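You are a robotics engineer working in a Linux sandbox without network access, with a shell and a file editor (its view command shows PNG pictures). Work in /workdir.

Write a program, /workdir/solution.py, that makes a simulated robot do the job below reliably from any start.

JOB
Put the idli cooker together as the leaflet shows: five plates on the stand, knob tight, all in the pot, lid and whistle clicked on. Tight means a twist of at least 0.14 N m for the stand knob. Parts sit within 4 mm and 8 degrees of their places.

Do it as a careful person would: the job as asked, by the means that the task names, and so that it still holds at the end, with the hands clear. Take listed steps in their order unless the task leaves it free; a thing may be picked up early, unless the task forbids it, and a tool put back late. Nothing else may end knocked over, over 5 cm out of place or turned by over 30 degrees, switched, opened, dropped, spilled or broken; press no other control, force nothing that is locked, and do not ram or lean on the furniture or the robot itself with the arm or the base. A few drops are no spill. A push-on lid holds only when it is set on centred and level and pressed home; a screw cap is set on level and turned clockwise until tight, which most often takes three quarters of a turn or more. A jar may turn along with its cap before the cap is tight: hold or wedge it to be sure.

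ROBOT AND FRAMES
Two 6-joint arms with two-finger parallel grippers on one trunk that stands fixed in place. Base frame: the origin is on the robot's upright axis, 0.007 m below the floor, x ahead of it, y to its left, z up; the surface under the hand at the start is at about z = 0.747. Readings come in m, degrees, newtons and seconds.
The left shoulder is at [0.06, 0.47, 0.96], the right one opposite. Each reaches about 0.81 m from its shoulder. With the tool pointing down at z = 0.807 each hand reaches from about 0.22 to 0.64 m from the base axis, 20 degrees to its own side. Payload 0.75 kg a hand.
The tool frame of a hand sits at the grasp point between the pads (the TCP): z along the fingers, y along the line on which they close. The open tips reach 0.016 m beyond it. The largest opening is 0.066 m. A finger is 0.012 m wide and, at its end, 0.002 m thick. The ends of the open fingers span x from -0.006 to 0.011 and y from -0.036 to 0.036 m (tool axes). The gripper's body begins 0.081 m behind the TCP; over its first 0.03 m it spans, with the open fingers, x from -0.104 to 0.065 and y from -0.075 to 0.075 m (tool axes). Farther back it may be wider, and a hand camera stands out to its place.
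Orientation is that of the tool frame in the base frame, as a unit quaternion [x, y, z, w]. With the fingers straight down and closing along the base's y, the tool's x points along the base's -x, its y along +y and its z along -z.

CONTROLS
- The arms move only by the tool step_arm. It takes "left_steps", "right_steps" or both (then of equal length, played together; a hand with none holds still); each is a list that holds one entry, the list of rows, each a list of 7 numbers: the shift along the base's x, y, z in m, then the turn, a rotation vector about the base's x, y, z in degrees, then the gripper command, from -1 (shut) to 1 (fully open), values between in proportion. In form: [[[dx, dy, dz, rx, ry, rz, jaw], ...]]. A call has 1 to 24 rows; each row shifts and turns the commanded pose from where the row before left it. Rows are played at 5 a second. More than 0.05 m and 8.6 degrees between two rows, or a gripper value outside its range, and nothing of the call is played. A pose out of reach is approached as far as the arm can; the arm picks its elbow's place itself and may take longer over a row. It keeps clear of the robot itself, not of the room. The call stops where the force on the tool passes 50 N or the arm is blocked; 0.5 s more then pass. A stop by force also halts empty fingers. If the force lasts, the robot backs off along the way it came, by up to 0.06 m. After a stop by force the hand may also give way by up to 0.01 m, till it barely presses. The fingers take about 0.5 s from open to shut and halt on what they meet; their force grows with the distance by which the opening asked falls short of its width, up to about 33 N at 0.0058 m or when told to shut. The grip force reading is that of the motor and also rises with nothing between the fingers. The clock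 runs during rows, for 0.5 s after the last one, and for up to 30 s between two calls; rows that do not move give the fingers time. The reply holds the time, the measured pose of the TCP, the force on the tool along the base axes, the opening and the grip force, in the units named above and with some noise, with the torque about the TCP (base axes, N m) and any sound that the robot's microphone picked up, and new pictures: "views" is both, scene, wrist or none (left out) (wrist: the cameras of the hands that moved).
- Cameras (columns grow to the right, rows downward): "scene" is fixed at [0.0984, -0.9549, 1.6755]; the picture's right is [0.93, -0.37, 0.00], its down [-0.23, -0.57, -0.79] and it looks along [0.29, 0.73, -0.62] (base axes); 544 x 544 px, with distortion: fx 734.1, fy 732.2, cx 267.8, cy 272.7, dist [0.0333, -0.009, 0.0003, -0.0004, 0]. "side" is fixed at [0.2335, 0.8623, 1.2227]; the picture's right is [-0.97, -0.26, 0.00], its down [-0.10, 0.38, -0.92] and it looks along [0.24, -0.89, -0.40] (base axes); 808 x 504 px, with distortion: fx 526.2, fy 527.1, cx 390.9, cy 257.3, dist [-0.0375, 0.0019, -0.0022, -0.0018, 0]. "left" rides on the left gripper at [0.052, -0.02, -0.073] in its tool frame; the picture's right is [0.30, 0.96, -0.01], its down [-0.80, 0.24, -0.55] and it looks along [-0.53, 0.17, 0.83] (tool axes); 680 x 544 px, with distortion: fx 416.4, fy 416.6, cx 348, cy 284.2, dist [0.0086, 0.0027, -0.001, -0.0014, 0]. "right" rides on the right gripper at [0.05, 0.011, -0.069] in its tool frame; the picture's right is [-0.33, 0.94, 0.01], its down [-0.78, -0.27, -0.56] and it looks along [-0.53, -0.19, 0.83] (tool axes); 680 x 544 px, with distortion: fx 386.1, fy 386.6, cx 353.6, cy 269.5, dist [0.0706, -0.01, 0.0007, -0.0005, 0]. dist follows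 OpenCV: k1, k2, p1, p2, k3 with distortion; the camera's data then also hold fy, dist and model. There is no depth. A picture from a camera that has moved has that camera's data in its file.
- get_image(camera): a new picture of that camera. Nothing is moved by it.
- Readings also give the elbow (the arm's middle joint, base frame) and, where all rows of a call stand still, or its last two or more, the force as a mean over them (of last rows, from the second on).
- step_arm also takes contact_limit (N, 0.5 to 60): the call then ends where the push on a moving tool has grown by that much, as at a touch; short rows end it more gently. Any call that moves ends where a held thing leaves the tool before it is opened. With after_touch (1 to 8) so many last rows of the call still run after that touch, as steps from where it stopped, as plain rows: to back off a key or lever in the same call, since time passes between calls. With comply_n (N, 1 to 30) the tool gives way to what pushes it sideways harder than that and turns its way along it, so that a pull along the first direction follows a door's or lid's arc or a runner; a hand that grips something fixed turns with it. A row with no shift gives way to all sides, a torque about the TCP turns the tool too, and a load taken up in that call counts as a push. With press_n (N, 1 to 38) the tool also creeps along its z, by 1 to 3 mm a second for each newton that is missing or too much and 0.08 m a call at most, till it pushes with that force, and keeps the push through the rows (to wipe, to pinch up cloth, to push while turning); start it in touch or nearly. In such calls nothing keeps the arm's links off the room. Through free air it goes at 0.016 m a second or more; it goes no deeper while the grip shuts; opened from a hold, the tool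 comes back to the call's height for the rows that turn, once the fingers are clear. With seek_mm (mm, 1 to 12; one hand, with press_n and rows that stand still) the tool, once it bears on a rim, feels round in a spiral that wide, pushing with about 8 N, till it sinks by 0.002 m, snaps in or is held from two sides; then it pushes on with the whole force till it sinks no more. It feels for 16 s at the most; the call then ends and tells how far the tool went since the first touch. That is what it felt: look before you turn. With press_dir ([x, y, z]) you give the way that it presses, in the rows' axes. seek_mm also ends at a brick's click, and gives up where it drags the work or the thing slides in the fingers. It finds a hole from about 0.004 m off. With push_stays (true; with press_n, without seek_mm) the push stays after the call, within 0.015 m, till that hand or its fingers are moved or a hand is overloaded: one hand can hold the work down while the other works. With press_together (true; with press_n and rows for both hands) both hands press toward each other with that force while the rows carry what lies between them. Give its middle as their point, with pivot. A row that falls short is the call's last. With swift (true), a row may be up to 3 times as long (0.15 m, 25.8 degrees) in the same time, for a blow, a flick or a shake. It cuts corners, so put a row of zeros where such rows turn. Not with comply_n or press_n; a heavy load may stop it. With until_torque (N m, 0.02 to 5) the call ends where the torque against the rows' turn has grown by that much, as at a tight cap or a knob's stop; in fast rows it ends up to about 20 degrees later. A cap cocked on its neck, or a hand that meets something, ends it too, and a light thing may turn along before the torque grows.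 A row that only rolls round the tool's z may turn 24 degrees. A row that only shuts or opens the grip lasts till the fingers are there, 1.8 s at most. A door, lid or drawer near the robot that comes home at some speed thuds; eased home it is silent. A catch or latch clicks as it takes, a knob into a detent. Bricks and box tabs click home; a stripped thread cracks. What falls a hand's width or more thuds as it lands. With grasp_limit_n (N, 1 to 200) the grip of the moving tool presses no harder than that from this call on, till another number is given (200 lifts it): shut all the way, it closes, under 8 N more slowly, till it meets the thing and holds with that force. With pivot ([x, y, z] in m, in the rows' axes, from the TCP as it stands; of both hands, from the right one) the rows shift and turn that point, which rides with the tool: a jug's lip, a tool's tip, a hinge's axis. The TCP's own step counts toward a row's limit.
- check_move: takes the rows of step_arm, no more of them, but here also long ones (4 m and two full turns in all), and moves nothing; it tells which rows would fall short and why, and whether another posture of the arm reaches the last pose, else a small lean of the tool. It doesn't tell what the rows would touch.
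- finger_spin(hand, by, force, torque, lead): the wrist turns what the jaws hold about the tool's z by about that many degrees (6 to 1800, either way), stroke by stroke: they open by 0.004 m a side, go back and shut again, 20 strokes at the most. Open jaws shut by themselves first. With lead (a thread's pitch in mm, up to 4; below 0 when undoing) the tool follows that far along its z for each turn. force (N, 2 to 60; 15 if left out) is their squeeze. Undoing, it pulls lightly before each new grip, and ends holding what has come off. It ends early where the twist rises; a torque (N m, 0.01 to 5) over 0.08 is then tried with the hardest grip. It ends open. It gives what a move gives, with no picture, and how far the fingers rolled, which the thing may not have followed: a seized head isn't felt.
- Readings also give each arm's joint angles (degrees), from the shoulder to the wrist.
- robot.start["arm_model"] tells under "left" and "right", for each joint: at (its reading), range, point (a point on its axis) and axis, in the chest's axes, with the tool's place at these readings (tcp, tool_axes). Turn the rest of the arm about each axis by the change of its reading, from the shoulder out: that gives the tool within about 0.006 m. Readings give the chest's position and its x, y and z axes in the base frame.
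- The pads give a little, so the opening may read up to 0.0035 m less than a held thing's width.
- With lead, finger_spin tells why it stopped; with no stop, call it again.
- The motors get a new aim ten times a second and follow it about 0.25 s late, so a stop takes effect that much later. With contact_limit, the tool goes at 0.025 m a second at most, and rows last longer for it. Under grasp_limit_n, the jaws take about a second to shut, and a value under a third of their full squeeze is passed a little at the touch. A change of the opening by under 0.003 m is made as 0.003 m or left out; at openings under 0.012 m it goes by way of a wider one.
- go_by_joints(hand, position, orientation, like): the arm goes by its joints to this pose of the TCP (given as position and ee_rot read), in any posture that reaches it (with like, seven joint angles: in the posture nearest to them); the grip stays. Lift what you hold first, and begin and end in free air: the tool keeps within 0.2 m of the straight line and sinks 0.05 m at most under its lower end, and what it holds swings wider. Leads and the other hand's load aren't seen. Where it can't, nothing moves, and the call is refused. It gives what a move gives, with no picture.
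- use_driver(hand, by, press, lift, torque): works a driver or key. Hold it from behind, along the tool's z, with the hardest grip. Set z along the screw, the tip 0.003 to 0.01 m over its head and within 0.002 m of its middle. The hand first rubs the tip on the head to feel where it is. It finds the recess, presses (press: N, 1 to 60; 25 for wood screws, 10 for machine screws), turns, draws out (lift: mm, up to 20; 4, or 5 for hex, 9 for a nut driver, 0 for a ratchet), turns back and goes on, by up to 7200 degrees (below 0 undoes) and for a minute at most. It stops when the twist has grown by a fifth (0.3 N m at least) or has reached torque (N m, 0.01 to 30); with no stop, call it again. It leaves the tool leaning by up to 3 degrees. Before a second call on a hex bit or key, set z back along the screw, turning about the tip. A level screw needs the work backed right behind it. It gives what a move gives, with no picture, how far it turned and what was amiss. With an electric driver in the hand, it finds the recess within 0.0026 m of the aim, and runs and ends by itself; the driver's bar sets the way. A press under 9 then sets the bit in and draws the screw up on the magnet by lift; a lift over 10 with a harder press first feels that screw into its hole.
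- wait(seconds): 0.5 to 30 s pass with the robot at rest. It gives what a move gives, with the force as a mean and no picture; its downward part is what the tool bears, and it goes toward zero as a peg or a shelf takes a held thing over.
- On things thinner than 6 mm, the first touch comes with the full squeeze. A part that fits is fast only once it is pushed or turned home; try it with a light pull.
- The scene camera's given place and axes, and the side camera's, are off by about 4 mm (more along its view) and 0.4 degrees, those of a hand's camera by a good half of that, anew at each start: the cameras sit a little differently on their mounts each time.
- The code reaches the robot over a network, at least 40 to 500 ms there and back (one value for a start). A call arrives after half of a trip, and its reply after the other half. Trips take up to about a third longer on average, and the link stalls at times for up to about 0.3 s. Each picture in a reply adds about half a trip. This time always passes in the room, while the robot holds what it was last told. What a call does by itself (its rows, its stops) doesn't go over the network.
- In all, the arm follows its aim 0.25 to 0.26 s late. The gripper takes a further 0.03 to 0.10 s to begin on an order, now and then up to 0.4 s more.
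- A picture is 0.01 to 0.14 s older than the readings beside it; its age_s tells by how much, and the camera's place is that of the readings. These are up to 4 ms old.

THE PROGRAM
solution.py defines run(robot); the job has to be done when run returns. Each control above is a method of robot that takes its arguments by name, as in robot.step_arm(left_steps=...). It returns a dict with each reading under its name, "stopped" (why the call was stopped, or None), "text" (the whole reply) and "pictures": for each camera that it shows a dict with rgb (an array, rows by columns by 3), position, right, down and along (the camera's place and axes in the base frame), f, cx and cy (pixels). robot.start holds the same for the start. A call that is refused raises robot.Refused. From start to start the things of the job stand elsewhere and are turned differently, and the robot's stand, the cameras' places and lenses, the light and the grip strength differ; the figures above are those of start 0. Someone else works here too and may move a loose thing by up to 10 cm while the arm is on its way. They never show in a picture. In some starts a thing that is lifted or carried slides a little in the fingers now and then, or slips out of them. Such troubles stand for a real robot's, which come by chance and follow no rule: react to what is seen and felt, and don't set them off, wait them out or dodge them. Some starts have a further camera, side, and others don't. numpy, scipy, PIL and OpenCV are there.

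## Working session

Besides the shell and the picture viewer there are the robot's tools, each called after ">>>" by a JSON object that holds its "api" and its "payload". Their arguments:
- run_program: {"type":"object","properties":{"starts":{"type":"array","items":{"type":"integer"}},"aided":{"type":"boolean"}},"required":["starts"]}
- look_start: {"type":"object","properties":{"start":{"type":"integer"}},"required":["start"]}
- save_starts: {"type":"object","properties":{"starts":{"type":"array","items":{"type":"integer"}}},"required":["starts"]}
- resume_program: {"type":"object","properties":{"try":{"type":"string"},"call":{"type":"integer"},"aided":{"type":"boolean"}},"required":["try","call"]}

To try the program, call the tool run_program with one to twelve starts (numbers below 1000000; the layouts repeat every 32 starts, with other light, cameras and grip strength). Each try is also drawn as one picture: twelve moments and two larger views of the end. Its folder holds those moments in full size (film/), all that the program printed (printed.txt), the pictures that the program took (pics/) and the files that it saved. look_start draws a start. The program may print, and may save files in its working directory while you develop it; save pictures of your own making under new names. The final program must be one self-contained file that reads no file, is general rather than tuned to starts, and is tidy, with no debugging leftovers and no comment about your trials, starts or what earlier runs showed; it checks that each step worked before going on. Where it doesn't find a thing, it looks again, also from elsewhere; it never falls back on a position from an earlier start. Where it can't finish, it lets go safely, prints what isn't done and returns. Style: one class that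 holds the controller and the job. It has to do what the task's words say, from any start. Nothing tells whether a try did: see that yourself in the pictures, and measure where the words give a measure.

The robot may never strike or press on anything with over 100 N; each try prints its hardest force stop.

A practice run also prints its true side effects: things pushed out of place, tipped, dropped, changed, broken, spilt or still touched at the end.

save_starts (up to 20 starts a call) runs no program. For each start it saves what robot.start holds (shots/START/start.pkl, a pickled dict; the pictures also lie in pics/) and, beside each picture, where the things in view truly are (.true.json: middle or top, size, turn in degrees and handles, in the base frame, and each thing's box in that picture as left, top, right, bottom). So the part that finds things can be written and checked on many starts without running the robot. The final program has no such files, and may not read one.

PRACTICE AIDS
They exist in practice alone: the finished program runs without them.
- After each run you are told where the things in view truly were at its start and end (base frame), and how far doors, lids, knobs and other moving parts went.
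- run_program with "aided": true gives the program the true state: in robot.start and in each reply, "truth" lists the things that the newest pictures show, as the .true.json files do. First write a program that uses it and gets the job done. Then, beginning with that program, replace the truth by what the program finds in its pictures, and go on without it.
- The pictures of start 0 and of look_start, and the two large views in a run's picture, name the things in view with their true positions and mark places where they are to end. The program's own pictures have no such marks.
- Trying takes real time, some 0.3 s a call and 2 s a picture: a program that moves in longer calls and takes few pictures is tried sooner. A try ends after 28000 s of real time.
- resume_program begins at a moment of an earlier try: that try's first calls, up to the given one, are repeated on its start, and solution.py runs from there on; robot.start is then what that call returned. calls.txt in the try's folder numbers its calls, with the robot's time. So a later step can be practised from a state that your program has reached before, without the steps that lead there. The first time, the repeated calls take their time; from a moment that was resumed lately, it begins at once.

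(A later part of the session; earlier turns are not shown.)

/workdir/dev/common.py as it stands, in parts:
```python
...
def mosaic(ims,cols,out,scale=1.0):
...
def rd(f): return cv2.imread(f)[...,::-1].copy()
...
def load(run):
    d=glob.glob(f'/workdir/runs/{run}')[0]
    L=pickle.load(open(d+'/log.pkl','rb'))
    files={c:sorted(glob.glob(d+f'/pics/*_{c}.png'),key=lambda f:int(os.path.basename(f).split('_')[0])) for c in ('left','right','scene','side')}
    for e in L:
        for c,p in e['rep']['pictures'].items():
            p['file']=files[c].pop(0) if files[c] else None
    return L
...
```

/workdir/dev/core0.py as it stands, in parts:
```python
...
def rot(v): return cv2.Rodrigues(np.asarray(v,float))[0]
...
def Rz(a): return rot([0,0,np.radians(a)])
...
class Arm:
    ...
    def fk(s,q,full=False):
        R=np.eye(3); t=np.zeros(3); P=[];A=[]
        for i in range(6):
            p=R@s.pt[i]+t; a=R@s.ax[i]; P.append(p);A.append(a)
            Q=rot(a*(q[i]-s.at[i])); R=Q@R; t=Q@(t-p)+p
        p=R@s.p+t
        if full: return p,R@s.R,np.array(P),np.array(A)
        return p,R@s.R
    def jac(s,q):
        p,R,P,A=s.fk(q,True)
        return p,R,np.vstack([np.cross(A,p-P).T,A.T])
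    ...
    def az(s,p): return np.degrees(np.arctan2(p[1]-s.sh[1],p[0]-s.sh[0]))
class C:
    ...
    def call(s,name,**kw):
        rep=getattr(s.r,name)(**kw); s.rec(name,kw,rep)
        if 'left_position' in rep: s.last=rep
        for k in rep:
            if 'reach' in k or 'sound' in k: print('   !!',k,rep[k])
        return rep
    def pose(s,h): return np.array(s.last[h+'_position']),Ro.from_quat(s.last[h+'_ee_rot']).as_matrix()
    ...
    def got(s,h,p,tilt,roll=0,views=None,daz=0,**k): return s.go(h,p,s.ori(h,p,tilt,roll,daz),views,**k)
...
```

View /workdir/dev/m0.png

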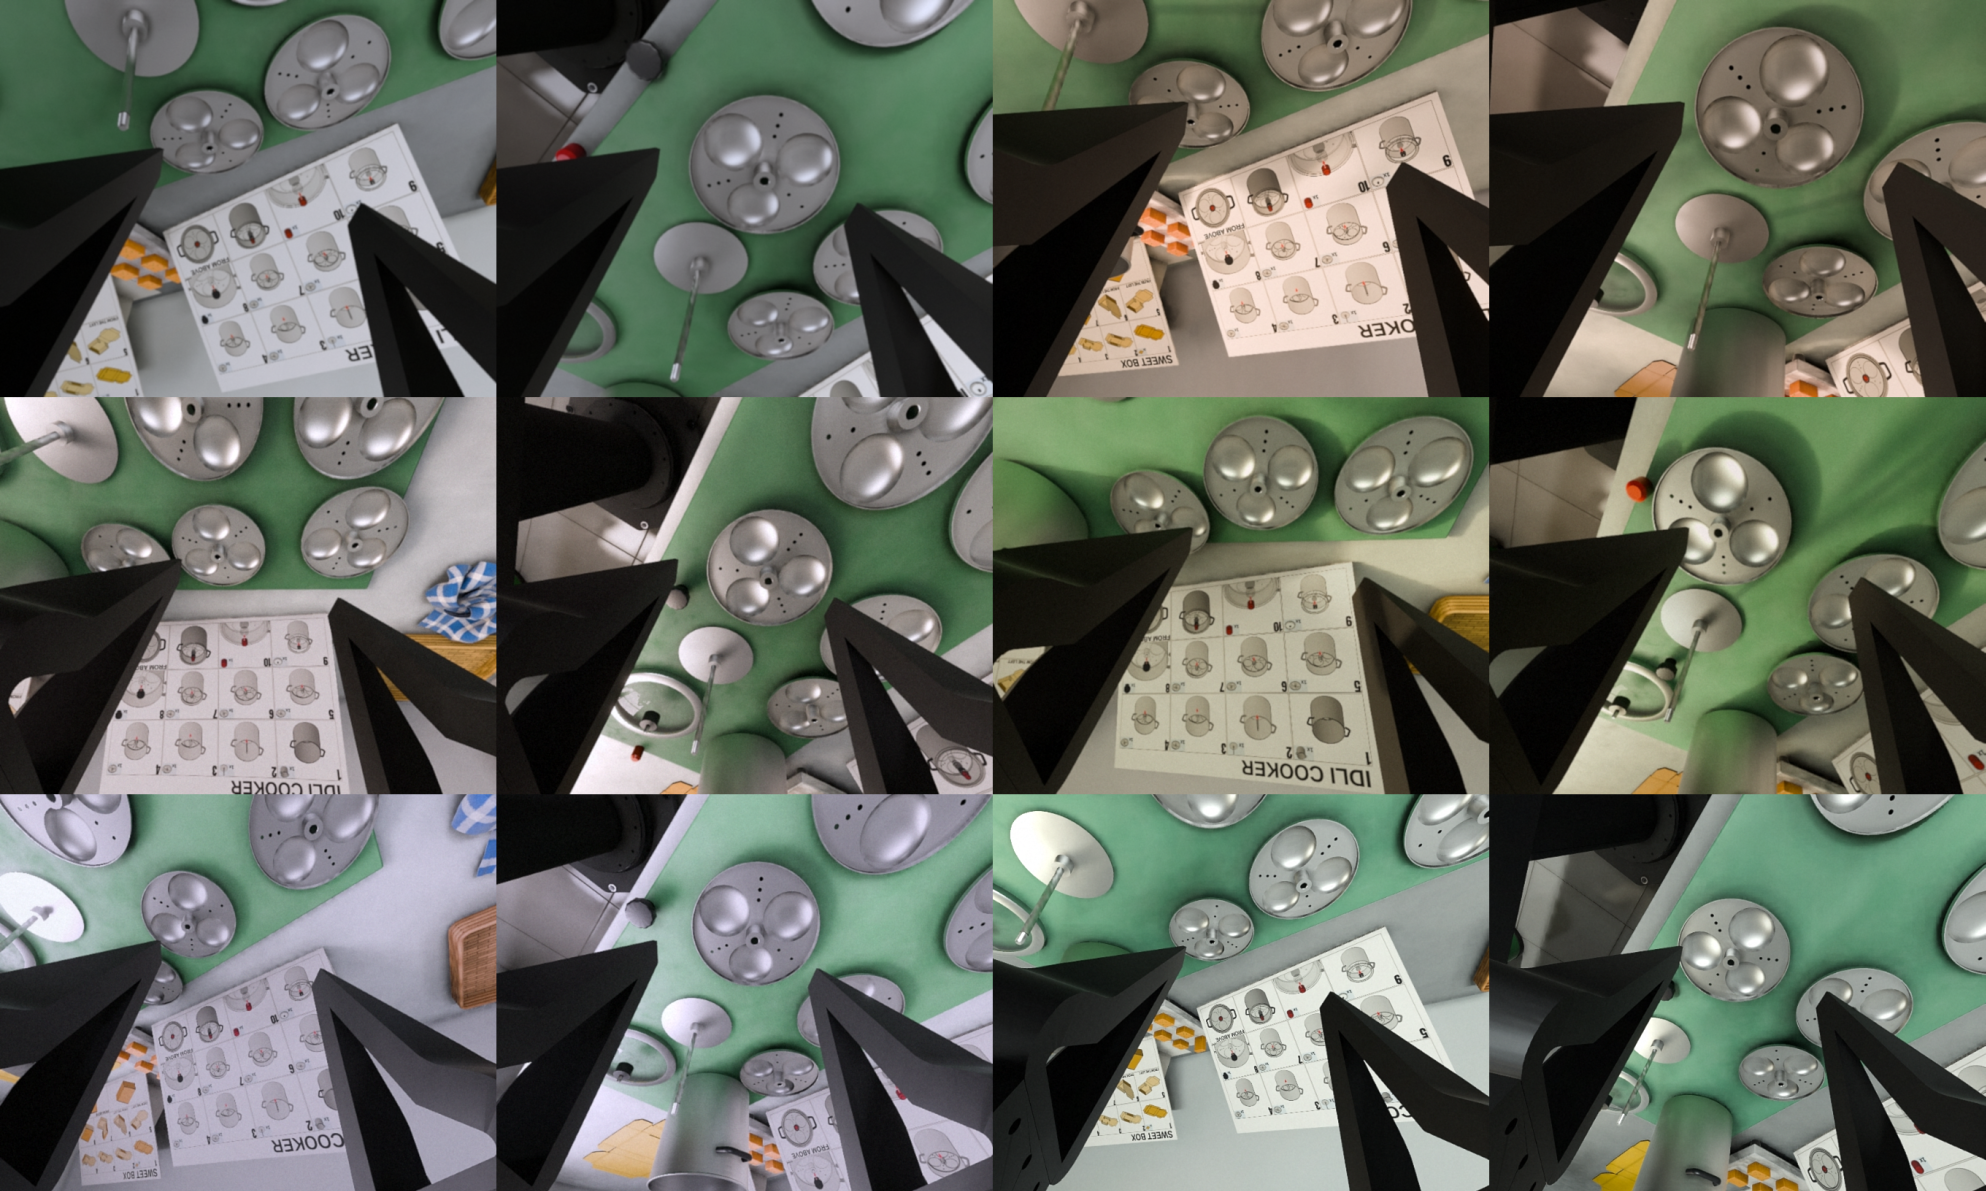

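```bash
cd /workdir/dev; cat > vis0.py <<'E'
from common import *
from core0 import *
from scipy import ndimage as ni
from scipy.optimize import least_squares
from scipy.spatial import cKDTree
np.set_printoptions(linewidth=200,suppress=True,precision=2)
class View:
    def __init__(s,p):
        s.rgb=p['rgb'] if p.get('rgb') is not None else rd(p['file'])
        s.p=np.array(p['position'],float); s.R=Ro.from_matrix(np.array([p['right'],p['down'],p['along']]).T).as_matrix()
        s.f=np.array([p['f'],p.get('fy',p['f'])]); s.c=np.array([p['cx'],p['cy']]); s.k=np.array(p.get('dist',[0]*5),float)
        s.h,s.w=s.rgb.shape[:2]
    def pix(s,X):
        z=np.maximum(X[...,2],1e-3); x=X[...,0]/z; y=X[...,1]/z
        r=np.minimum(x*x+y*y,4); k=s.k; d=1+r*(k[0]+r*(k[1]+r*k[4]))
        return np.stack([x*d+2*k[2]*x*y+k[3]*(r+2*x*x),y*d+k[2]*(r+2*y*y)+2*k[3]*x*y],-1)*s.f+s.c
    def proj(s,X): return s.pix((np.asarray(X)-s.p)@s.R)
    def rays(s,uv):
        K=np.array([[s.f[0],0,s.c[0]],[0,s.f[1],s.c[1]],[0,0,1]])
        n=cv2.undistortPointsIter(np.asarray(uv,float).reshape(-1,1,2),K,s.k,None,None,(3,20,1e-9)).reshape(-1,2)
        return np.c_[n,np.ones(len(n))]@s.R.T
    def onz(s,uv,z):
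        d=s.rays(uv); return s.p+d*((z-s.p[2])/d[:,2])[:,None]
def dots(v):
    g=np.log(v.rgb.astype(np.float32).mean(2)+12)
    S=[1.2,1.7,2.4,3.4,4.8,6.8]; H=[]
    for s in S:
        b=cv2.GaussianBlur(g,(0,0),s)
        xx=cv2.Sobel(b,-1,2,0,ksize=1); yy=cv2.Sobel(b,-1,0,2,ksize=1); xy=cv2.Sobel(b,-1,1,1,ksize=3)/4
        H.append(s*s*((xx+yy)/2-np.sqrt((xx-yy)**2/4+xy*xy)))
    H=np.array(H); M=H.max(0)
    ys,xs=np.nonzero((M==cv2.dilate(M,np.ones((5,5))))&(M>0.045))
    out=[]; lin=v.rgb.astype(np.float32).mean(2)
    for x,y in zip(xs,ys):
        s=S[H[:,y,x].argmax()]; r=int(s*2.2+1.5)
        if not(r<=x<v.w-r and r<=y<v.h-r): continue
        P=lin[y-r:y+r+1,x-r:x+r+1]; Y,X=np.mgrid[-r:r+1,-r:r+1]; rr=np.hypot(X,Y)
        ring=P[(rr>r-1)&(rr<=r+.3)]; lo=P[rr<=s+.5].min(); hi=np.median(ring)
        if ring.min()<lo+0.45*(hi-lo) or hi<30: continue
        w=np.clip(hi-0.3*(hi-lo)-P,0,0.5*(hi-lo))*(rr<=r)
        if w.sum()<=0: continue
        out.append([x+(w*X).sum()/w.sum(),y+(w*Y).sum()/w.sum(),s,M[y,x]])
    return np.array(out).reshape(-1,4)
E
cat > a2.py <<'E'
from vis0 import *
L=load('004_start0')
V=[View(e['rep']['pictures']['left']) for e in L if 'left' in e['rep']['pictures']]
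for v in V[8:10]:
    d=dots(v); X=v.onz(d[:,:2],0.769)-[0.426,0.161,0]
    m=np.hypot(X[:,0],X[:,1])<0.07
    print(np.c_[d[m],X[m,:2]*1000,np.hypot(X[m,0],X[m,1])*1000,np.degrees(np.arctan2(X[m,1],X[m,0]))-85])
ims=[]
for s in (0,4,12,17,25,30):
    L=load(f'005_start{s}')
    P=[e['rep']['pictures']['left'] for e in L if 'left' in e['rep']['pictures']]
    v=View(P[37]); im=v.rgb.copy()
    for d in dots(v): cv2.circle(im,(int(d[0]),int(d[1])),int(d[2]*2+2),(255,0,0),1)
    a=np.linspace(0,6.28,60)
    for t in L[0]['rep']['truth']:
        if t['name']=='idli plate':
            for u in v.proj(t['centre']+np.c_[np.cos(a),np.sin(a),0*a]*t['size'][0]/2): cv2.circle(im,(int(u[0]),int(u[1])),1,(255,255,0),-1)
    ims.append(im)
mosaic(ims,3,'m0.png',0.8)
E
python3 a2.py
```

```text
[[ 464.47   85.68    4.8     0.65  -22.65   43.9    49.4    32.29]
 [ 439.51  110.25    3.4     0.6   -18.97   35.32   40.09   33.24]
 [ 416.07  133.31    3.4     0.63  -15.29   26.75   30.81   34.75]
 [ 184.37  169.04    3.4     0.39  -33.68  -46.72   57.6  -210.79]
 [ 213.79  176.18    3.4     0.53  -27.95  -39.14   48.1  -210.53]
 [ 242.44  183.01    3.4     0.61  -22.3   -31.59   38.67 -210.22]
 [ 340.63  229.84    6.8     0.5     6.1    -8.18   10.2  -138.3 ]
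 [ 365.77  285.95    2.4     0.59   31.92   -8.74   33.1  -100.32]
 [ 377.23  323.      2.4     0.55   50.86  -11.13   52.06  -97.34]]
[[ 490.9   100.65    4.8     0.66  -22.84   44.79   50.28   32.02]
 [ 460.    129.5     4.8     0.6   -19.16   36.19   40.95   32.9 ]
 [ 431.29  156.34    4.8     0.56  -15.46   27.58   31.62   34.27]
 [ 156.58  197.74    4.8     0.34  -33.76  -46.27   57.27 -211.11]
 [ 307.37  257.83    2.4     0.06   -0.35  -15.91   15.92 -176.25]
 [ 370.2   326.93    2.4     0.59   32.18   -8.06   33.17  -99.06]
 [ 382.93  366.49    2.4     0.49   51.26  -10.49   52.33  -96.56]]
```

View /workdir/dev/m0.png

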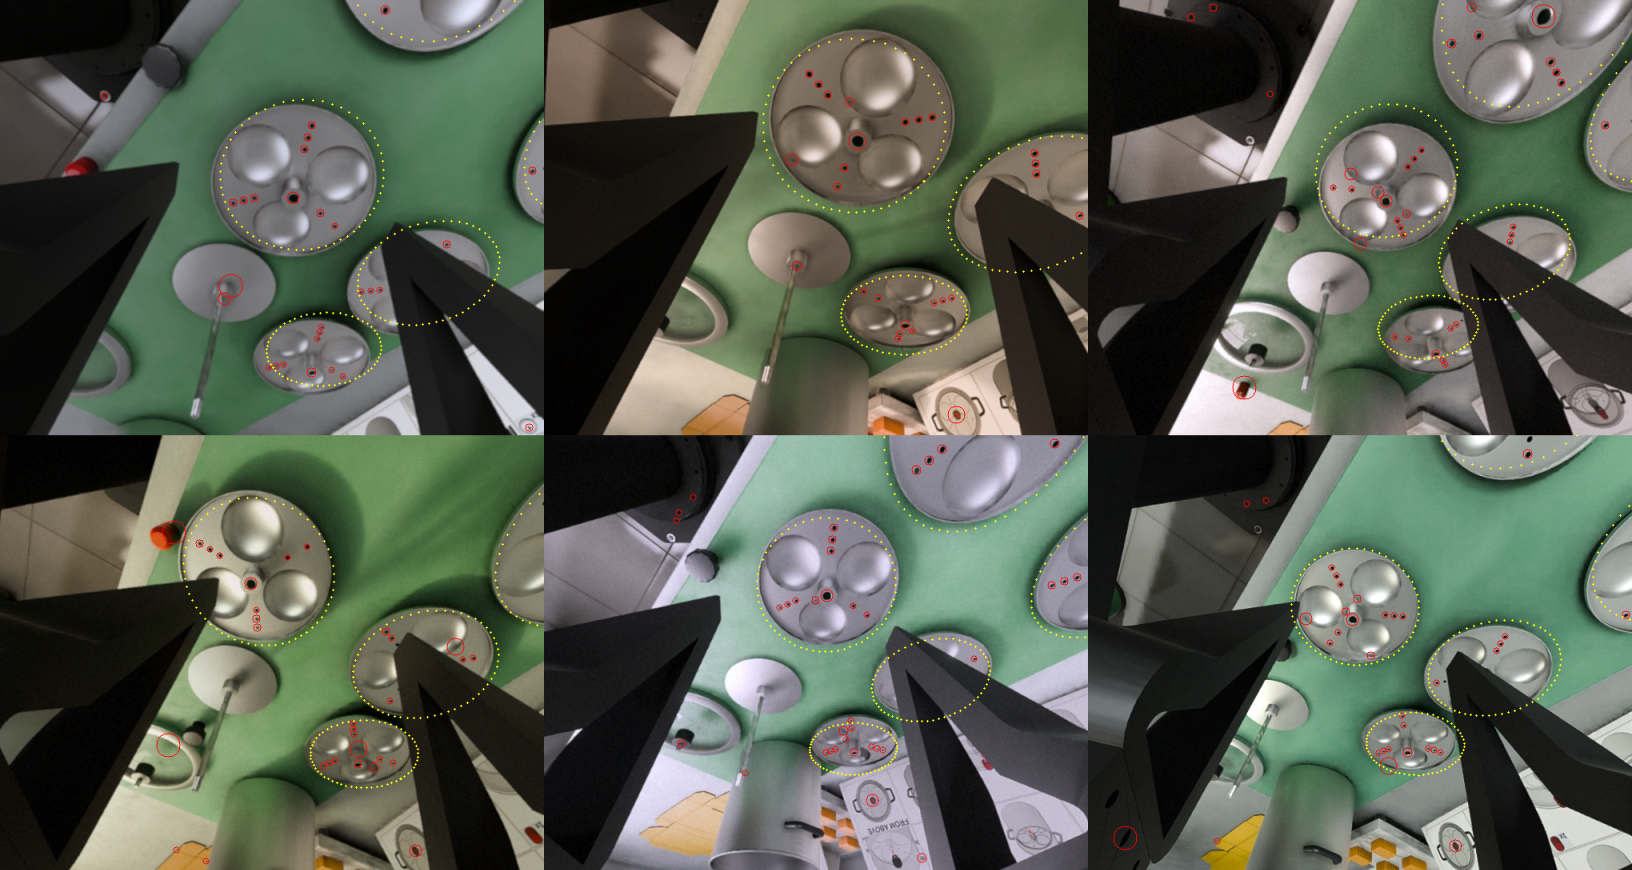

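```bash
cd /workdir/dev; cat > a3.py <<'E'
from vis0 import *
import sys
from scipy.sparse import lil_matrix
ANG=np.radians([30,30,30,150,150,150,-90,-90]); RI=[0,1,2,0,1,2,0,2]
def pts(P,rad,z):
    a=P[:,2:3]+ANG; r=np.array(rad)[RI]
    return np.stack([P[:,:1]+r*np.cos(a),P[:,1:2]+r*np.sin(a),z+0*a],-1).reshape(-1,3)
OUT={}
for s in (0,4,12,17,25,30):
    L=load(f'005_start{s}')
    T=[t for t in L[0]['rep']['truth'] if t['name']=='idli plate']
    pot=[t for t in L[0]['rep']['truth'] if t['name']=='idli pot'][0]
    sc=pot['size'][0]/0.197
    P0=np.array([[*t['centre'][:2],np.radians(t['yaw'])] for t in T]); z=T[0]['foot_top_z'][0]+0.0105*sc
    rad0=np.array([.0335,.043,.0525])*sc
    X=pts(P0,rad0,z); obs=[]
    for e in L:
        if 'qc' not in e or 'left' not in e['rep']['pictures']: continue
        v=View(e['rep']['pictures']['left']); d=dots(v); d=d[d[:,3]>0.1]
        if len(d)<6: continue
        p0,R0=v.p.copy(),v.R.copy()
        u=v.proj(X); tr=cKDTree(d[:,:2]); best=(0,)
        vis=(u[:,0]>-30)&(u[:,0]<710)&(u[:,1]>-30)&(u[:,1]<570)&(np.linalg.norm(X-v.p,axis=1)<0.42)
        if vis.sum()<8: continue
        c=[]
        for i in np.nonzero(vis)[0]:
            for j in tr.query_ball_point(u[i],50):
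                sh=d[j,:2]-u[i]; c.append((np.exp(-(tr.query(u[vis]+sh)[0]/5)**2).sum(),*sh))
        if not c: continue
        sh=np.array(max(c)[1:]); u=u+sh; x=np.zeros(6)
        pr=lambda x,X:v.pix((X-p0-x[:3])@(rot(x[3:])@R0))
        for th in (6,5,4,3,2):
            dd,j=tr.query(u); m=vis&(dd<th)
            x=least_squares(lambda x:np.r_[(pr(x,X[m])-d[j[m],:2]).ravel(),x[:3]/0.02,x[3:]/0.1],x,loss='soft_l1').x
            u=pr(x,X)
        if m.sum()>=10: obs.append(dict(e=e,v=v,p0=p0,R0=R0,x=x,i=np.nonzero(m)[0],u=d[j[m],:2]))
    def res(x):
        P=x[:15].reshape(5,3); X=pts(P,x[15:18],z); r=[((P-P0)/[.0003,.0003,.005]).ravel()*.2]
        for k,o in enumerate(obs):
            y=x[18+6*k:24+6*k]
            r.append((o['v'].pix((X[o['i']]-o['p0']-y[:3])@(rot(y[3:])@o['R0']))-o['u']).ravel())
        return np.concatenate(r)
    x=np.r_[P0.ravel(),rad0,np.concatenate([o['x'] for o in obs])]
    S=least_squares(res,x,loss='soft_l1',f_scale=0.3,x_scale=0.001,max_nfev=15); x=S.x
    print(s,len(obs),'med res',np.median(np.abs(S.fun)),'rad',x[15:18]*1000/sc,sc)
    for k,o in enumerate(obs):
        o['x']=x[18+6*k:24+6*k]; o['v'].rgb=None; o['X']=pts(x[:15].reshape(5,3),x[15:18],z)[o['i']]
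    OUT[s]=(L[0]['rep'],obs)
pickle.dump(OUT,open('ba.pkl','wb'))
E
python3 a3.py; cat > a4.py <<'E'
from vis0 import *
OUT=pickle.load(open('ba.pkl','rb'))
np.set_printoptions(precision=1,floatmode='fixed',sign=' ')
for s in (0,12):
    st,obs=OUT[s]; A=Arm(st,'left')
    print(s)
    for o in obs[-26 if s==0 else 0:(None if s==0 else 12)]:
        r=o['e']['rep']; q=np.radians(r['left_joint angles'])[J]
        p,R,Jm=A.jac(q); p=np.array(r['left_position']); x=o['x']
        dp=o['p0']+x[:3]+rot(x[3:])@(p-o['p0'])-p
        print(len(o['i']),np.degrees(q).astype(int),dp*1000,np.degrees(x[3:]),'dq',np.degrees(np.linalg.solve(Jm,np.r_[dp,x[3:]])))
E
python3 a4.py
```

```text
0 39 med res 0.07093546834002495 rad [32.72 41.86 50.93] 1.0
4 42 med res 0.0772957804977068 rad [32.79 41.91 51.03] 1.0406091370558375
12 39 med res 0.04287024700872166 rad [32.68 41.76 50.85] 1.0253807106598984
17 47 med res 0.043351925524291346 rad [32.65 41.74 50.83] 0.9746192893401014
25 46 med res 0.1066005987872245 rad [32.84 42.   51.14] 1.0203045685279188
30 32 med res 0.13311144254493001 rad [33.03 42.14 51.26] 0.9847715736040609
0
12 [ 38 -19 127  -3  56   4] [ 4.7  2.3 -6.5] [ 0.7  0.5  2.1] dq [-0.4  1.4 -0.0 -0.9 -0.5  2.1]
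16 [ 14  10  90   1  83 -21] [ 2.8  2.0 -5.9] [ 0.9  0.8  2.1] dq [-0.1  1.3 -0.6 -0.6  0.3  2.1]
11 [ 37  -8 125   7  31 -41] [ 5.0 -0.6 -6.0] [-0.2  1.5  1.4] dq [-0.6  1.7 -0.9  0.9  0.1  0.5]
13 [ 37  32  52   1  95 -45] [ 2.4  1.0 -6.3] [ 1.0  0.2  2.3] dq [-0.0  0.9 -0.3 -0.6  0.1  2.2]
20 [ 47  33  60   2  83  24] [ 5.0  4.6 -5.1] [ 1.2  0.5  2.1] dq [-0.6  1.0 -0.9 -0.5  1.0  1.6]
14 [ 16  14  87   6  69 -85] [ 0.7 -2.6 -6.0] [ 0.4  1.0  2.1] dq [ 0.5  1.0 -0.5 -0.6  0.2  2.8]
15 [ 31  16  77   0  85  36] [ 4.4  3.1 -5.7] [ 1.6  1.0  2.3] dq [-0.2  1.7 -1.4 -0.9  1.4  2.2]
16 [ 31   0 109  -2  67  -1] [ 4.9  2.8 -4.6] [ 1.0  0.8  2.1] dq [-0.5  1.6 -1.0 -0.5  0.7  1.8]
16 [ 36  25  74  21  55  53] [ 2.2  1.8 -8.0] [ 0.9  1.8  1.4] dq [-0.2  1.2 -0.9 -0.6  1.1  2.0]
13 [ 28  -2 110  -5  60 -29] [ 4.7  1.5 -5.8] [ 0.5  0.6  2.1] dq [-0.3  1.5 -0.7 -0.5  0.1  2.0]
16 [ 27  12  93   2  76  14] [ 4.7  1.2 -5.0] [ 1.9  1.2  2.1] dq [ 0.1  2.1 -2.0 -1.1  1.7  2.5]
18 [  28    2  105    0   71   14] [ 4.3  2.8 -5.2] [ 1.3  0.9  2.1] dq [-0.3  1.6 -1.0 -0.8  0.8  2.1]
20 [ 28  15  80   3  82 -31] [ 3.5  2.0 -5.7] [ 0.9  0.7  2.2] dq [-0.2  1.2 -0.6 -0.5  0.4  2.0]
11 [ 39  15  92   1  73 -31] [  4.0  12.0 -12.2] [-2.9  0.1  1.3] dq [-2.7 -1.3  4.3  2.4 -4.8 -2.2]
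13 [ 39  15  92   1  73 -31] [ 4.2  1.5 -4.6] [ 1.1  0.6  2.0] dq [-0.3  1.4 -1.1 -0.4  0.9  1.8]
11 [ 39  15  92   1  73 -31] [  4.1  12.0 -12.5] [-2.9  0.0  1.3] dq [-2.7 -1.2  4.3  2.4 -4.9 -2.2]
12 [ 39  16  92   1  73 -30] [ 4.3  1.5 -4.7] [ 1.2  0.6  2.0] dq [-0.3  1.4 -1.2 -0.5  0.9  1.9]
11 [ 39  14  92   1  73 -30] [ 4.2  1.8 -5.5] [ 0.9  0.5  2.0] dq [-0.4  1.3 -0.7 -0.4  0.4  1.8]
11 [ 39  14  93   1  73 -31] [  4.0  11.9 -12.2] [-2.7  0.0  1.4] dq [-2.6 -1.2  4.2  2.2 -4.7 -2.0]
10 [ 39  14  92   1  73 -31] [ 4.6  2.7 -5.1] [ 0.8  0.6  1.9] dq [-0.6  1.2 -0.7 -0.2  0.5  1.4]
13 [ 39  14  92   1  73 -30] [ 4.3  1.8 -5.1] [ 1.1  0.6  2.0] dq [-0.3  1.3 -1.0 -0.5  0.7  1.8]
11 [ 39  14  92   1  73 -31] [  4.0  12.7 -11.8] [-2.9  0.1  1.4] dq [-2.8 -1.4  4.4  2.4 -4.8 -2.2]
11 [ 39  14  92   1  73 -31] [  4.1  12.8 -12.5] [-3.0  0.1  1.4] dq [-2.8 -1.4  4.6  2.5 -5.0 -2.3]
11 [ 39  14  92   1  73 -31] [  3.9  12.6 -12.6] [-3.0 -0.0  1.4] dq [-2.8 -1.4  4.6  2.5 -5.1 -2.2]
13 [ 39  14  92   1  73 -30] [ 4.1  1.7 -4.7] [ 1.1  0.6  2.0] dq [-0.3  1.3 -1.0 -0.5  0.7  1.8]
11 [ 39  14  92   1  73 -31] [  4.0  12.5 -12.7] [-2.9  0.0  1.4] dq [-2.8 -1.3  4.5  2.4 -5.0 -2.2]
12
21 [ 23  41  39   1 103 -22] [-3.1  7.3  2.5] [ 0.4  2.9 -2.3] dq [-0.8  1.7 -3.5  0.6  4.6 -2.9]
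16 [ 38  34  55   2  79 -21] [-1.0  9.7 -1.5] [ 1.6  2.3 -2.2] dq [-1.0  0.8 -1.5  0.7  3.6 -3.1]
14 [ 54   4 103  -1  65  68] [ 0.1  7.7 -0.1] [ 2.7  2.2 -1.8] dq [-0.9  0.9 -1.5  0.6  3.9 -3.0]
18 [ 23 -19 134  20  49  22] [-3.5  1.1 -0.1] [ 0.8  2.2 -2.6] dq [-0.7  1.1 -1.3  0.5  3.5 -2.6]
13 [ 63   0 110 -12  57  52] [ 2.3 10.8 -1.8] [ 3.4  1.4 -1.1] dq [-1.2  0.5 -0.7  0.8  3.4 -3.4]
16 [ 41 -11 126   9  48  50] [-2.2  4.8 -1.5] [ 2.0  2.2 -2.1] dq [-0.9  1.0 -1.3  0.6  3.7 -2.8]
14 [ 24 -12 125  30  53  -7] [-3.3  2.2 -0.3] [ 0.2  1.5 -2.9] dq [-1.0  0.8 -0.9  0.7  3.3 -3.1]
14 [ 24 -15 125  18  59 -55] [-1.6  5.5 -0.7] [ 0.2  2.0 -2.7] dq [-1.8  0.9 -0.9  1.2  3.1 -4.2]
17 [ 27 -15 125  15  56  35] [-3.2  2.1  0.1] [ 1.0  2.4 -2.5] dq [-0.7  1.1 -1.5  0.5  3.6 -2.6]
12 [ 33  26  62   0  87  61] [16.4 -0.2  6.2] [ 1.8  6.4 -0.3] dq [ -1.9   8.5 -15.3   2.2  13.1  -2.2]
16 [ 39 -13 118   1  63 -34] [-0.4  9.1 -1.1] [ 1.6  2.3 -2.0] dq [-1.8  0.6 -0.7  1.0  3.0 -4.1]
12 [   6   -9  119   13   57 -117] [-6.5  1.4  6.3] [ 0.7  0.9 -2.3] dq [-0.1 -0.8 -0.7 -0.5  2.9 -1.7]
```

```bash
cd /workdir/dev; cat > a5.py <<'E'
from vis0 import *
OUT=pickle.load(open('ba.pkl','rb'))
np.set_printoptions(precision=2,floatmode='fixed',sign=' ')
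def grav(A,q):
    p,R,P,Ax=A.fk(q,True)
    c=[(P[1]*.3+P[2]*.7,0.8,1),((P[2]+P[3])/2,0.32,2),((P[3]+P[4])/2,0.41,3),((P[4]+P[5])/2,0.12,4),(p+R@[0,0,-0.105],0.65,5)]
    t=np.zeros(6)
    for x,m,k in c:
        for j in range(k+1): t[j]+=Ax[j]@np.cross(x-P[j],[0,0,-9.81*m])
    return t
def model(A,o,x):
    q=o['q']; t=o['t']
    dq=x[:6]+np.r_[0,x[6:11]]*t+np.r_[0,x[17:22]]*np.tanh(t/0.05)+x[22:28]*np.sin(q)+x[28:34]*np.cos(q)+x[40:46]*o['lag']
    p0,R0=A.fk(q); p1,R1=A.fk(q+dq)
    cp=R0.T@(o['p0']-p0); cR=R0.T@o['R0']
    B=rot(x[37:40]); M=rot(x[14:17])
    return B@(p1+R1@(M@cp+x[11:14])-A.sh)+A.sh+x[34:37],B@R1@M@cR
R2={}
for s in OUT:
    st,obs=OUT[s]; A=Arm(st,'left')
    for o in obs:
        r=o['e']['rep']; o['q']=np.radians(r['left_joint angles'])[J]; o['t']=grav(A,o['q']); o['lag']=o['e']['qc']-o['q']
    def res(x,obs):
        r=[]
        for o in obs:
            p,R=model(A,o,x); r.append((o['v'].pix((o['X']-p)@R)-o['u']).ravel())
        return r
    print('start',s)
    base=list(range(17))
    for name,idx in [('pre',base),('off',[*range(6),*range(11,17)]),('off+flex',base),('+lash',base+[19,21]),('+base',base+[*range(34,40)]),('+lag',base+[*range(40,46)]),('+sin',base+[*range(22,34)]),('all',range(46))]:
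        idx=list(idx)
        def f(y):
            x=np.zeros(46); x[idx]=y; return np.concatenate(res(x,obs)+[y/0.02])
        S=least_squares(f,np.zeros(len(idx)),loss='soft_l1',f_scale=0.3,x_scale=0.01,max_nfev=15)
        x=np.zeros(46); x[idx]=S.x; rr=np.array([np.sqrt(np.mean(r**2)) for r in res(x,obs)])
        if name=='pre': obs=[o for o,r in zip(obs,rr) if r<max(1.5,2.5*np.median(rr))]; continue
        print('  %8s n%d med %.2f max %.2f'%(name,len(obs),np.median(rr),rr.max()),end=' ')
        if name in('off+flex',): print(np.degrees(x[:6]),np.degrees(x[6:11]),x[11:14]*1000,np.degrees(x[14:17]),end='')
        if name=='+lash': print(np.degrees(x[6:11]),np.degrees(x[[19,21]]),end='')
        if name=='+base': print(np.degrees(x[:6]),np.degrees(x[6:11]),x[34:37]*1000,np.degrees(x[37:40]),end='')
        if name=='+lag': print(x[40:46],end='')
        if name=='+sin': print(np.degrees(x[22:34]),end='')
        print()
E
time python3 a5.py
```

```text
start 0
       off n29 med 0.72 max 1.53 
  off+flex n29 med 0.74 max 1.76 [-0.11  0.01 -0.03 -0.47  0.62  1.07] [ 0.00  0.05 -0.22  0.09 -0.00] [-3.63  3.03  4.73] [ 0.01  0.11 -1.07]
     +lash n29 med 0.50 max 1.05 [-0.07  0.04 -0.85  0.07 -0.00] [ 0.06 -0.03]
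     +base n29 med 0.40 max 0.82 [ 0.01  0.01 -0.00 -0.56  0.54  1.14] [ 0.01  0.17 -0.10  0.09  0.00] [ 3.16 -1.75  3.10] [ 0.00 -0.08 -0.01]
      +lag n29 med 0.74 max 1.76 [-0.00  0.00  0.00  0.00 -0.00  0.00]
      +sin n29 med 0.31 max 0.56 [-0.33 -0.66  0.23 -0.19 -0.04 -0.10  0.19 -0.36 -0.02 -0.16 -0.02 -0.06]
       all n29 med 0.25 max 0.54 
start 4
       off n41 med 0.56 max 1.31 
  off+flex n41 med 0.51 max 1.10 [-0.23 -0.60  0.01  1.13 -0.82  0.16] [ 0.02  0.17  0.63 -0.36  0.00] [-2.21 -1.59  2.31] [-0.23  0.02 -0.16]
     +lash n41 med 0.45 max 1.31 [ 0.06 -0.05  1.00  0.60  0.00] [ 0.04  0.02]
     +base n41 med 0.24 max 0.53 [-0.08 -0.55  0.00  1.09 -0.64  0.17] [ 0.00  0.02 -0.16 -0.05  0.00] [-0.84  1.84 -0.98] [ 0.07  0.42  0.08]
      +lag n41 med 0.52 max 1.10 [ 0.00  0.00 -0.00  0.00 -0.00  0.00]
      +sin n41 med 0.28 max 0.71 [ 0.20  0.23 -0.00 -0.13 -0.15  0.05 -0.25 -0.19  0.04  0.53  0.04 -0.08]
       all n41 med 0.23 max 0.43 
start 12
       off n30 med 0.74 max 2.15 
  off+flex n30 med 0.77 max 4.03 [ 0.02  0.10 -0.00 -0.35  0.99 -0.87] [ 0.02  0.18 -0.10  0.06 -0.00] [ 2.13  2.66 -5.45] [ 0.58  0.63  0.87]
     +lash n30 med 0.65 max 2.82 [ 0.01  0.11 -0.14  0.15 -0.00] [-0.10 -0.00]
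     +base n30 med 0.31 max 3.85 [-0.19  0.16 -0.65  0.96  3.73 -1.27] [-0.01  0.00  0.19  0.49 -0.00] [ 8.67  0.87 -4.07] [ 0.18 -0.16  0.19]
      +lag n30 med 0.77 max 4.03 [ 0.00 -0.00  0.00  0.00 -0.00 -0.00]
      +sin n30 med 0.64 max 2.42 [-0.47 -0.08 -0.11  0.15  0.65  0.11  0.35  0.09  0.20 -0.19 -0.01 -0.63]
       all n30 med 0.57 max 2.59 
start 17
       off n47 med 0.47 max 1.88 
  off+flex n47 med 0.44 max 1.32 [ 0.43 -0.40 -0.13 -0.73 -0.27  0.80] [ 0.03  0.03  0.91  0.39 -0.00] [-1.66  1.86  2.76] [ 0.06  0.07 -0.80]
     +lash n47 med 0.43 max 1.42 [ 0.03  0.03  0.29  0.33 -0.00] [ 0.06 -0.02]
     +base n47 med 0.17 max 0.50 [ 0.08  0.01 -0.01 -0.80 -0.25  0.70] [ 0.00 -0.11  0.01  0.01  0.00] [-2.99 -1.44 -2.39] [ 0.06  0.04 -0.08]
      +lag n47 med 0.43 max 1.17 [ 0.00 -0.00  0.01 -0.02  0.01  0.00]
      +sin n47 med 0.34 max 1.35 [ 0.07  2.18 -0.36  0.23 -0.30  0.03 -0.36  1.44  0.00  0.80 -0.09  0.17]
       all n47 med 0.12 max 0.27 
start 25
       off n42 med 0.60 max 1.64 
  off+flex n42 med 0.50 max 1.26 [-0.09 -0.99 -0.37  0.68 -1.28 -0.16] [ 0.07  0.30  0.95 -0.03 -0.00] [ 0.39 -0.85  0.87] [-0.40 -0.18  0.16]
     +lash n42 med 0.49 max 1.30 [ 0.07  0.30  1.08 -0.03 -0.00] [-0.02 -0.10]
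     +base n42 med 0.22 max 0.51 [-0.07  0.65 -0.48  0.55 -1.11 -0.18] [-0.02  0.01  0.17  0.05 -0.00] [-5.65  0.80  0.17] [-0.09 -0.20  0.07]
      +lag n42 med 0.48 max 1.24 [ 0.06 -0.01  0.01 -0.01 -0.00  0.04]
      +sin n42 med 0.31 max 0.77 [ 0.43  2.87 -0.71 -0.71  0.13  0.10 -0.42  1.58 -0.08 -0.26  0.26  0.17]
       all n42 med 0.20 max 0.33 
start 30
       off n21 med 0.36 max 0.94 
  off+flex n21 med 0.33 max 0.89 [-0.20 -0.19  1.08  0.99 -1.59  0.76] [ 0.04 -0.02 -0.90 -1.03 -0.00] [  7.25   2.73 -12.32] [ 0.82 -0.07 -0.76]
     +lash n21 med 0.33 max 0.89 [ 0.04 -0.03 -0.72 -1.01 -0.00] [-0.02 -0.01]
     +base n21 med 0.27 max 0.98 [-0.01  0.29  0.68  1.04 -1.22  0.82] [-0.01 -0.04 -0.19 -0.05 -0.00] [ 2.81  2.74  6.71] [-0.09  0.52  0.01]
      +lag n21 med 0.33 max 0.90 [-0.00 -0.00  0.00 -0.00 -0.00 -0.00]
      +sin n21 med 0.32 max 0.87 [ 0.35  0.28  0.24  0.17 -0.89  0.08  0.18  0.19 -0.06  0.48  0.07 -0.01]
       all n21 med 0.25 max 0.77 
real	1m38.278s
user	2m34.096s
sys	0m0.052s
```

```bash
cd /workdir/dev; cat > e3.py <<'E'
import sys
def main(c):
    f=open('out.txt','w')
    np.set_printoptions(precision=1,floatmode='fixed',sign=' ',suppress=True,linewidth=200)
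    L='left'
    P=np.array([0.40,0.22,0.93]); A=c.arm[L]
    c.got(L,P+[0,0,0.05],0); c.got(L,P,0)
    F=Rz(A.az(P))
    def st(d,n=1,still=0,tag='',**k):
        d=F@np.array(d)/1000
        rows=[[*map(float,d/n),0,0,0,1]]*n+[[0]*6+[1]]*still
        c.cmd[L]=(c.cmd[L][0]+d,c.cmd[L][1])
        c.call('step_arm',left_steps=[rows],**k)
        return F.T@(c.pose(L)[0]-P)*1000
    for ax,name in ((2,'z'),(0,'rad'),(1,'tan')):
        for sg in (-1,1):
            for size,n,still in ((0.5,1,0),(1,4,2)):
                d=np.zeros(3); d[ax]=sg*size
                X=np.array([st(d,n,still) for i in range(12)])
                print(name,sg*size,n,'cmd',F.T@(c.cmd[L][0]-P)*1000,file=f); print(X.T,file=f)
    f.close()
E
cat core0.py e3.py > ../solution.py
```

```text
(no output)
```

>>> {"api": "run_program", "payload": {"starts": [0], "aided": true}}

```text
start 0: the program ran to its end; ended at 188 s after 146 calls; force stops 0; side effects: none; picture: runs/006_start0/film.png
truly, at the start (base frame, m): idli pot middle [0.547, -0.282, 0.834], turned 88.0 degrees; idli stand middle [0.444, 0.034, 0.825], turned 45.0 degrees; idli plate middle [0.426, 0.161, 0.774], turned 85.0 degrees; idli plate middle [0.387, 0.337, 0.774], turned 7.0 degrees; idli plate middle [0.582, 0.157, 0.774], turned -161.0 degrees; idli plate middle [0.586, 0.33, 0.774], turned 87.0 degrees; idli plate middle [0.578, 0.014, 0.774], turned 89.0 degrees; stand knob middle [0.302, 0.172, 0.758], turned -81.0 degrees; idli pot lid middle [0.361, -0.171, 0.783], turned -74.0 degrees; whistle middle [0.286, 0.058, 0.758], turned 129.0 degrees; green board middle [0.473, 0.052, 0.753], turned -97.0 degrees
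truly, at the end (base frame, m): idli pot middle [0.547, -0.282, 0.834], turned 88.0 degrees; idli stand middle [0.444, 0.034, 0.825], turned 45.0 degrees; idli plate middle [0.426, 0.161, 0.774], turned 85.0 degrees; idli plate middle [0.387, 0.337, 0.774], turned 7.0 degrees; idli plate middle [0.582, 0.157, 0.774], turned -161.0 degrees; idli plate middle [0.586, 0.33, 0.774], turned 87.0 degrees; idli plate middle [0.578, 0.014, 0.774], turned 89.0 degrees; stand knob middle [0.302, 0.172, 0.758], turned -81.0 degrees; idli pot lid middle [0.361, -0.171, 0.783], turned -74.0 degrees; whistle middle [0.286, 0.058, 0.758], turned 129.0 degrees; green board middle [0.473, 0.052, 0.753], turned -97.0 degrees
1 left t 2.2 err [ 0.4 -0.3 -4.7] [-0.0  1.8  0.1] [10.0, -7.1, -1.4] None [35.8 14.7 86.9  1.1 79.9 -0.6] [-0.5  1.2 -0.8  1.1  1.0 -0.6] fk [-0.1  0.1 -0.3]
2 left t 3.6 err [-1.6  1.4 10.1] [-1.1  0.5  0.1] [3.3, -2.0, 7.4] None [35.8 14.9 93.6  1.1 71.3 -0.8] [-0.5 -1.1 -0.2  1.1  1.1 -0.8] fk [-0.0 -0.0 -0.5]
```

```bash
cat /workdir/runs/006*/out.txt
```

```text
z -0.5 1 cmd [ 0.0  0.0 -6.0]
[[-2.1 -2.1 -1.8 -1.0 -1.0 -1.0 -0.8 -0.4 -0.6 -0.8 -0.8 -0.6]
 [ 0.3  0.3  0.4  0.4  0.3  0.4  0.4  0.3  0.3  0.6  0.6  0.4]
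 [ 8.7  8.7  8.5  7.5  7.4  7.0  6.8  6.1  5.8  4.5  4.4  3.7]]
z -1 4 cmd [  0.0   0.0 -18.0]
[[-0.7 -1.0 -1.0 -1.1 -1.1 -0.8 -1.3 -1.1 -0.8 -0.6 -0.7 -0.8]
 [ 0.3  0.7  0.7  0.5  0.5  0.3  0.6  0.7  0.5  0.4  0.5  0.4]
 [ 2.1  1.1  1.1  0.2  0.2 -1.2 -2.4 -2.7 -3.7 -5.0 -5.4 -6.5]]
z 0.5 1 cmd [  0.0   0.0 -12.0]
[[-0.8 -0.8 -0.8 -0.8 -0.8 -0.8 -0.8 -0.8 -1.6 -1.7 -2.3 -2.3]
 [ 0.4  0.4  0.4  0.4  0.4  0.4  0.4  0.4  0.5  0.5  0.4  0.4]
 [-6.5 -6.5 -6.5 -6.5 -6.5 -6.5 -6.5 -6.5 -6.5 -6.5 -6.3 -6.3]]
z 1 4 cmd [ 0.0  0.0  0.0]
[[-2.9 -3.3 -3.6 -3.7 -4.4 -4.8 -5.3 -4.4 -3.9 -4.3 -4.3 -4.1]
 [ 0.4  0.4  0.3  0.4  0.2  0.2  0.2  0.4  0.2  0.2  0.2  0.3]
 [-6.3 -6.3 -6.0 -6.0 -5.8 -5.7 -5.7 -5.0 -3.7 -3.7 -3.7 -2.7]]
rad -0.5 1 cmd [-6.0  0.0  0.0]
[[-4.1 -4.1 -4.1 -4.1 -4.0 -4.0 -4.1 -4.1 -5.8 -5.9 -6.5 -7.1]
 [ 0.3  0.3  0.3  0.3  0.3  0.3  0.3  0.3  0.2  0.3  0.3  0.4]
 [-2.7 -2.7 -2.7 -2.7 -2.7 -2.7 -2.7 -2.7 -4.0 -4.2 -4.8 -4.9]]
rad -1 4 cmd [-18.0   0.0   0.0]
[[ -8.3  -8.6 -10.5 -11.0 -11.1 -12.5 -13.2 -14.6 -14.8 -16.2 -16.4 -17.6]
 [  0.3   0.2   0.1   0.1   0.0   0.1   0.1  -0.3  -0.5  -0.5  -0.4  -0.2]
 [ -4.4  -4.6  -4.6  -4.8  -4.0  -4.1  -3.6  -4.1  -3.7  -3.5  -4.0  -4.7]]
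rad 0.5 1 cmd [-12.0   0.0   0.0]
[[-17.6 -17.6 -17.6 -17.6 -17.6 -17.6 -17.5 -17.4 -17.4 -15.8 -15.8 -14.9]
 [ -0.2  -0.7  -0.7  -0.8  -0.8  -0.8  -1.0  -0.9  -0.9  -1.0  -1.0  -1.0]
 [ -4.7  -4.7  -4.7  -4.7  -4.7  -4.7  -4.2  -4.0  -4.0  -3.0  -2.9  -1.8]]
rad 1 4 cmd [ 0.0  0.0  0.0]
[[-14.1 -13.3 -12.4 -11.3 -10.4  -9.4  -8.1  -8.1  -6.8  -6.0  -5.3  -4.2]
 [ -0.8  -0.8  -0.9  -0.9  -0.9  -0.8  -0.9  -0.9  -0.8  -0.6  -0.5  -0.6]
 [ -0.7   0.3   1.5   2.2   3.6   4.4   5.2   5.2   5.6   5.1   5.1   4.6]]
tan -0.5 1 cmd [-0.0 -6.0  0.0]
[[-4.2 -4.2 -3.9 -3.9 -3.9 -4.1 -4.1 -4.1 -4.2 -4.0 -4.0 -4.0]
 [-0.6 -0.6 -0.5 -0.5 -0.5 -1.9 -1.9 -2.9 -2.9 -4.3 -4.4 -4.4]
 [ 4.7  4.7  4.9  4.9  4.9  4.7  4.7  4.8  4.8  4.8  4.8  4.8]]
tan -1 4 cmd [ -0.0 -18.0   0.0]
[[ -3.7  -3.8  -3.8  -3.1  -3.2  -3.0  -2.6  -2.6  -2.6  -2.6  -1.8  -2.1]
 [ -5.8  -7.1  -7.1  -8.4  -9.4 -10.5 -11.5 -11.5 -12.3 -13.4 -14.1 -15.3]
 [  5.0   5.1   5.1   5.1   5.1   5.3   5.3   5.3   5.2   5.3   4.9   4.9]]
tan 0.5 1 cmd [ -0.0 -12.0   0.0]
[[ -2.1  -2.0  -2.0  -2.0  -2.0  -2.0  -1.9  -1.9  -1.9  -1.9  -1.8  -1.8]
 [-15.3 -15.4 -15.3 -15.3 -14.5 -14.5 -13.4 -13.4 -12.4 -12.4 -11.9 -11.9]
 [  4.9   5.1   5.1   5.1   5.1   5.1   5.0   5.0   5.4   5.4   5.1   5.1]]
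tan 1 4 cmd [ 0.0  0.0  0.0]
[[ -1.6  -1.6  -1.8  -1.7  -1.8  -1.6  -1.6  -1.5  -1.6  -1.7  -1.7  -1.7]
 [-10.8  -9.8  -9.2  -8.1  -7.7  -6.6  -5.8  -5.1  -4.1  -2.4  -2.1  -0.9]
 [  5.1   5.0   5.0   5.1   5.1   5.1   5.1   5.2   5.0   5.2   5.2   5.2]]
```

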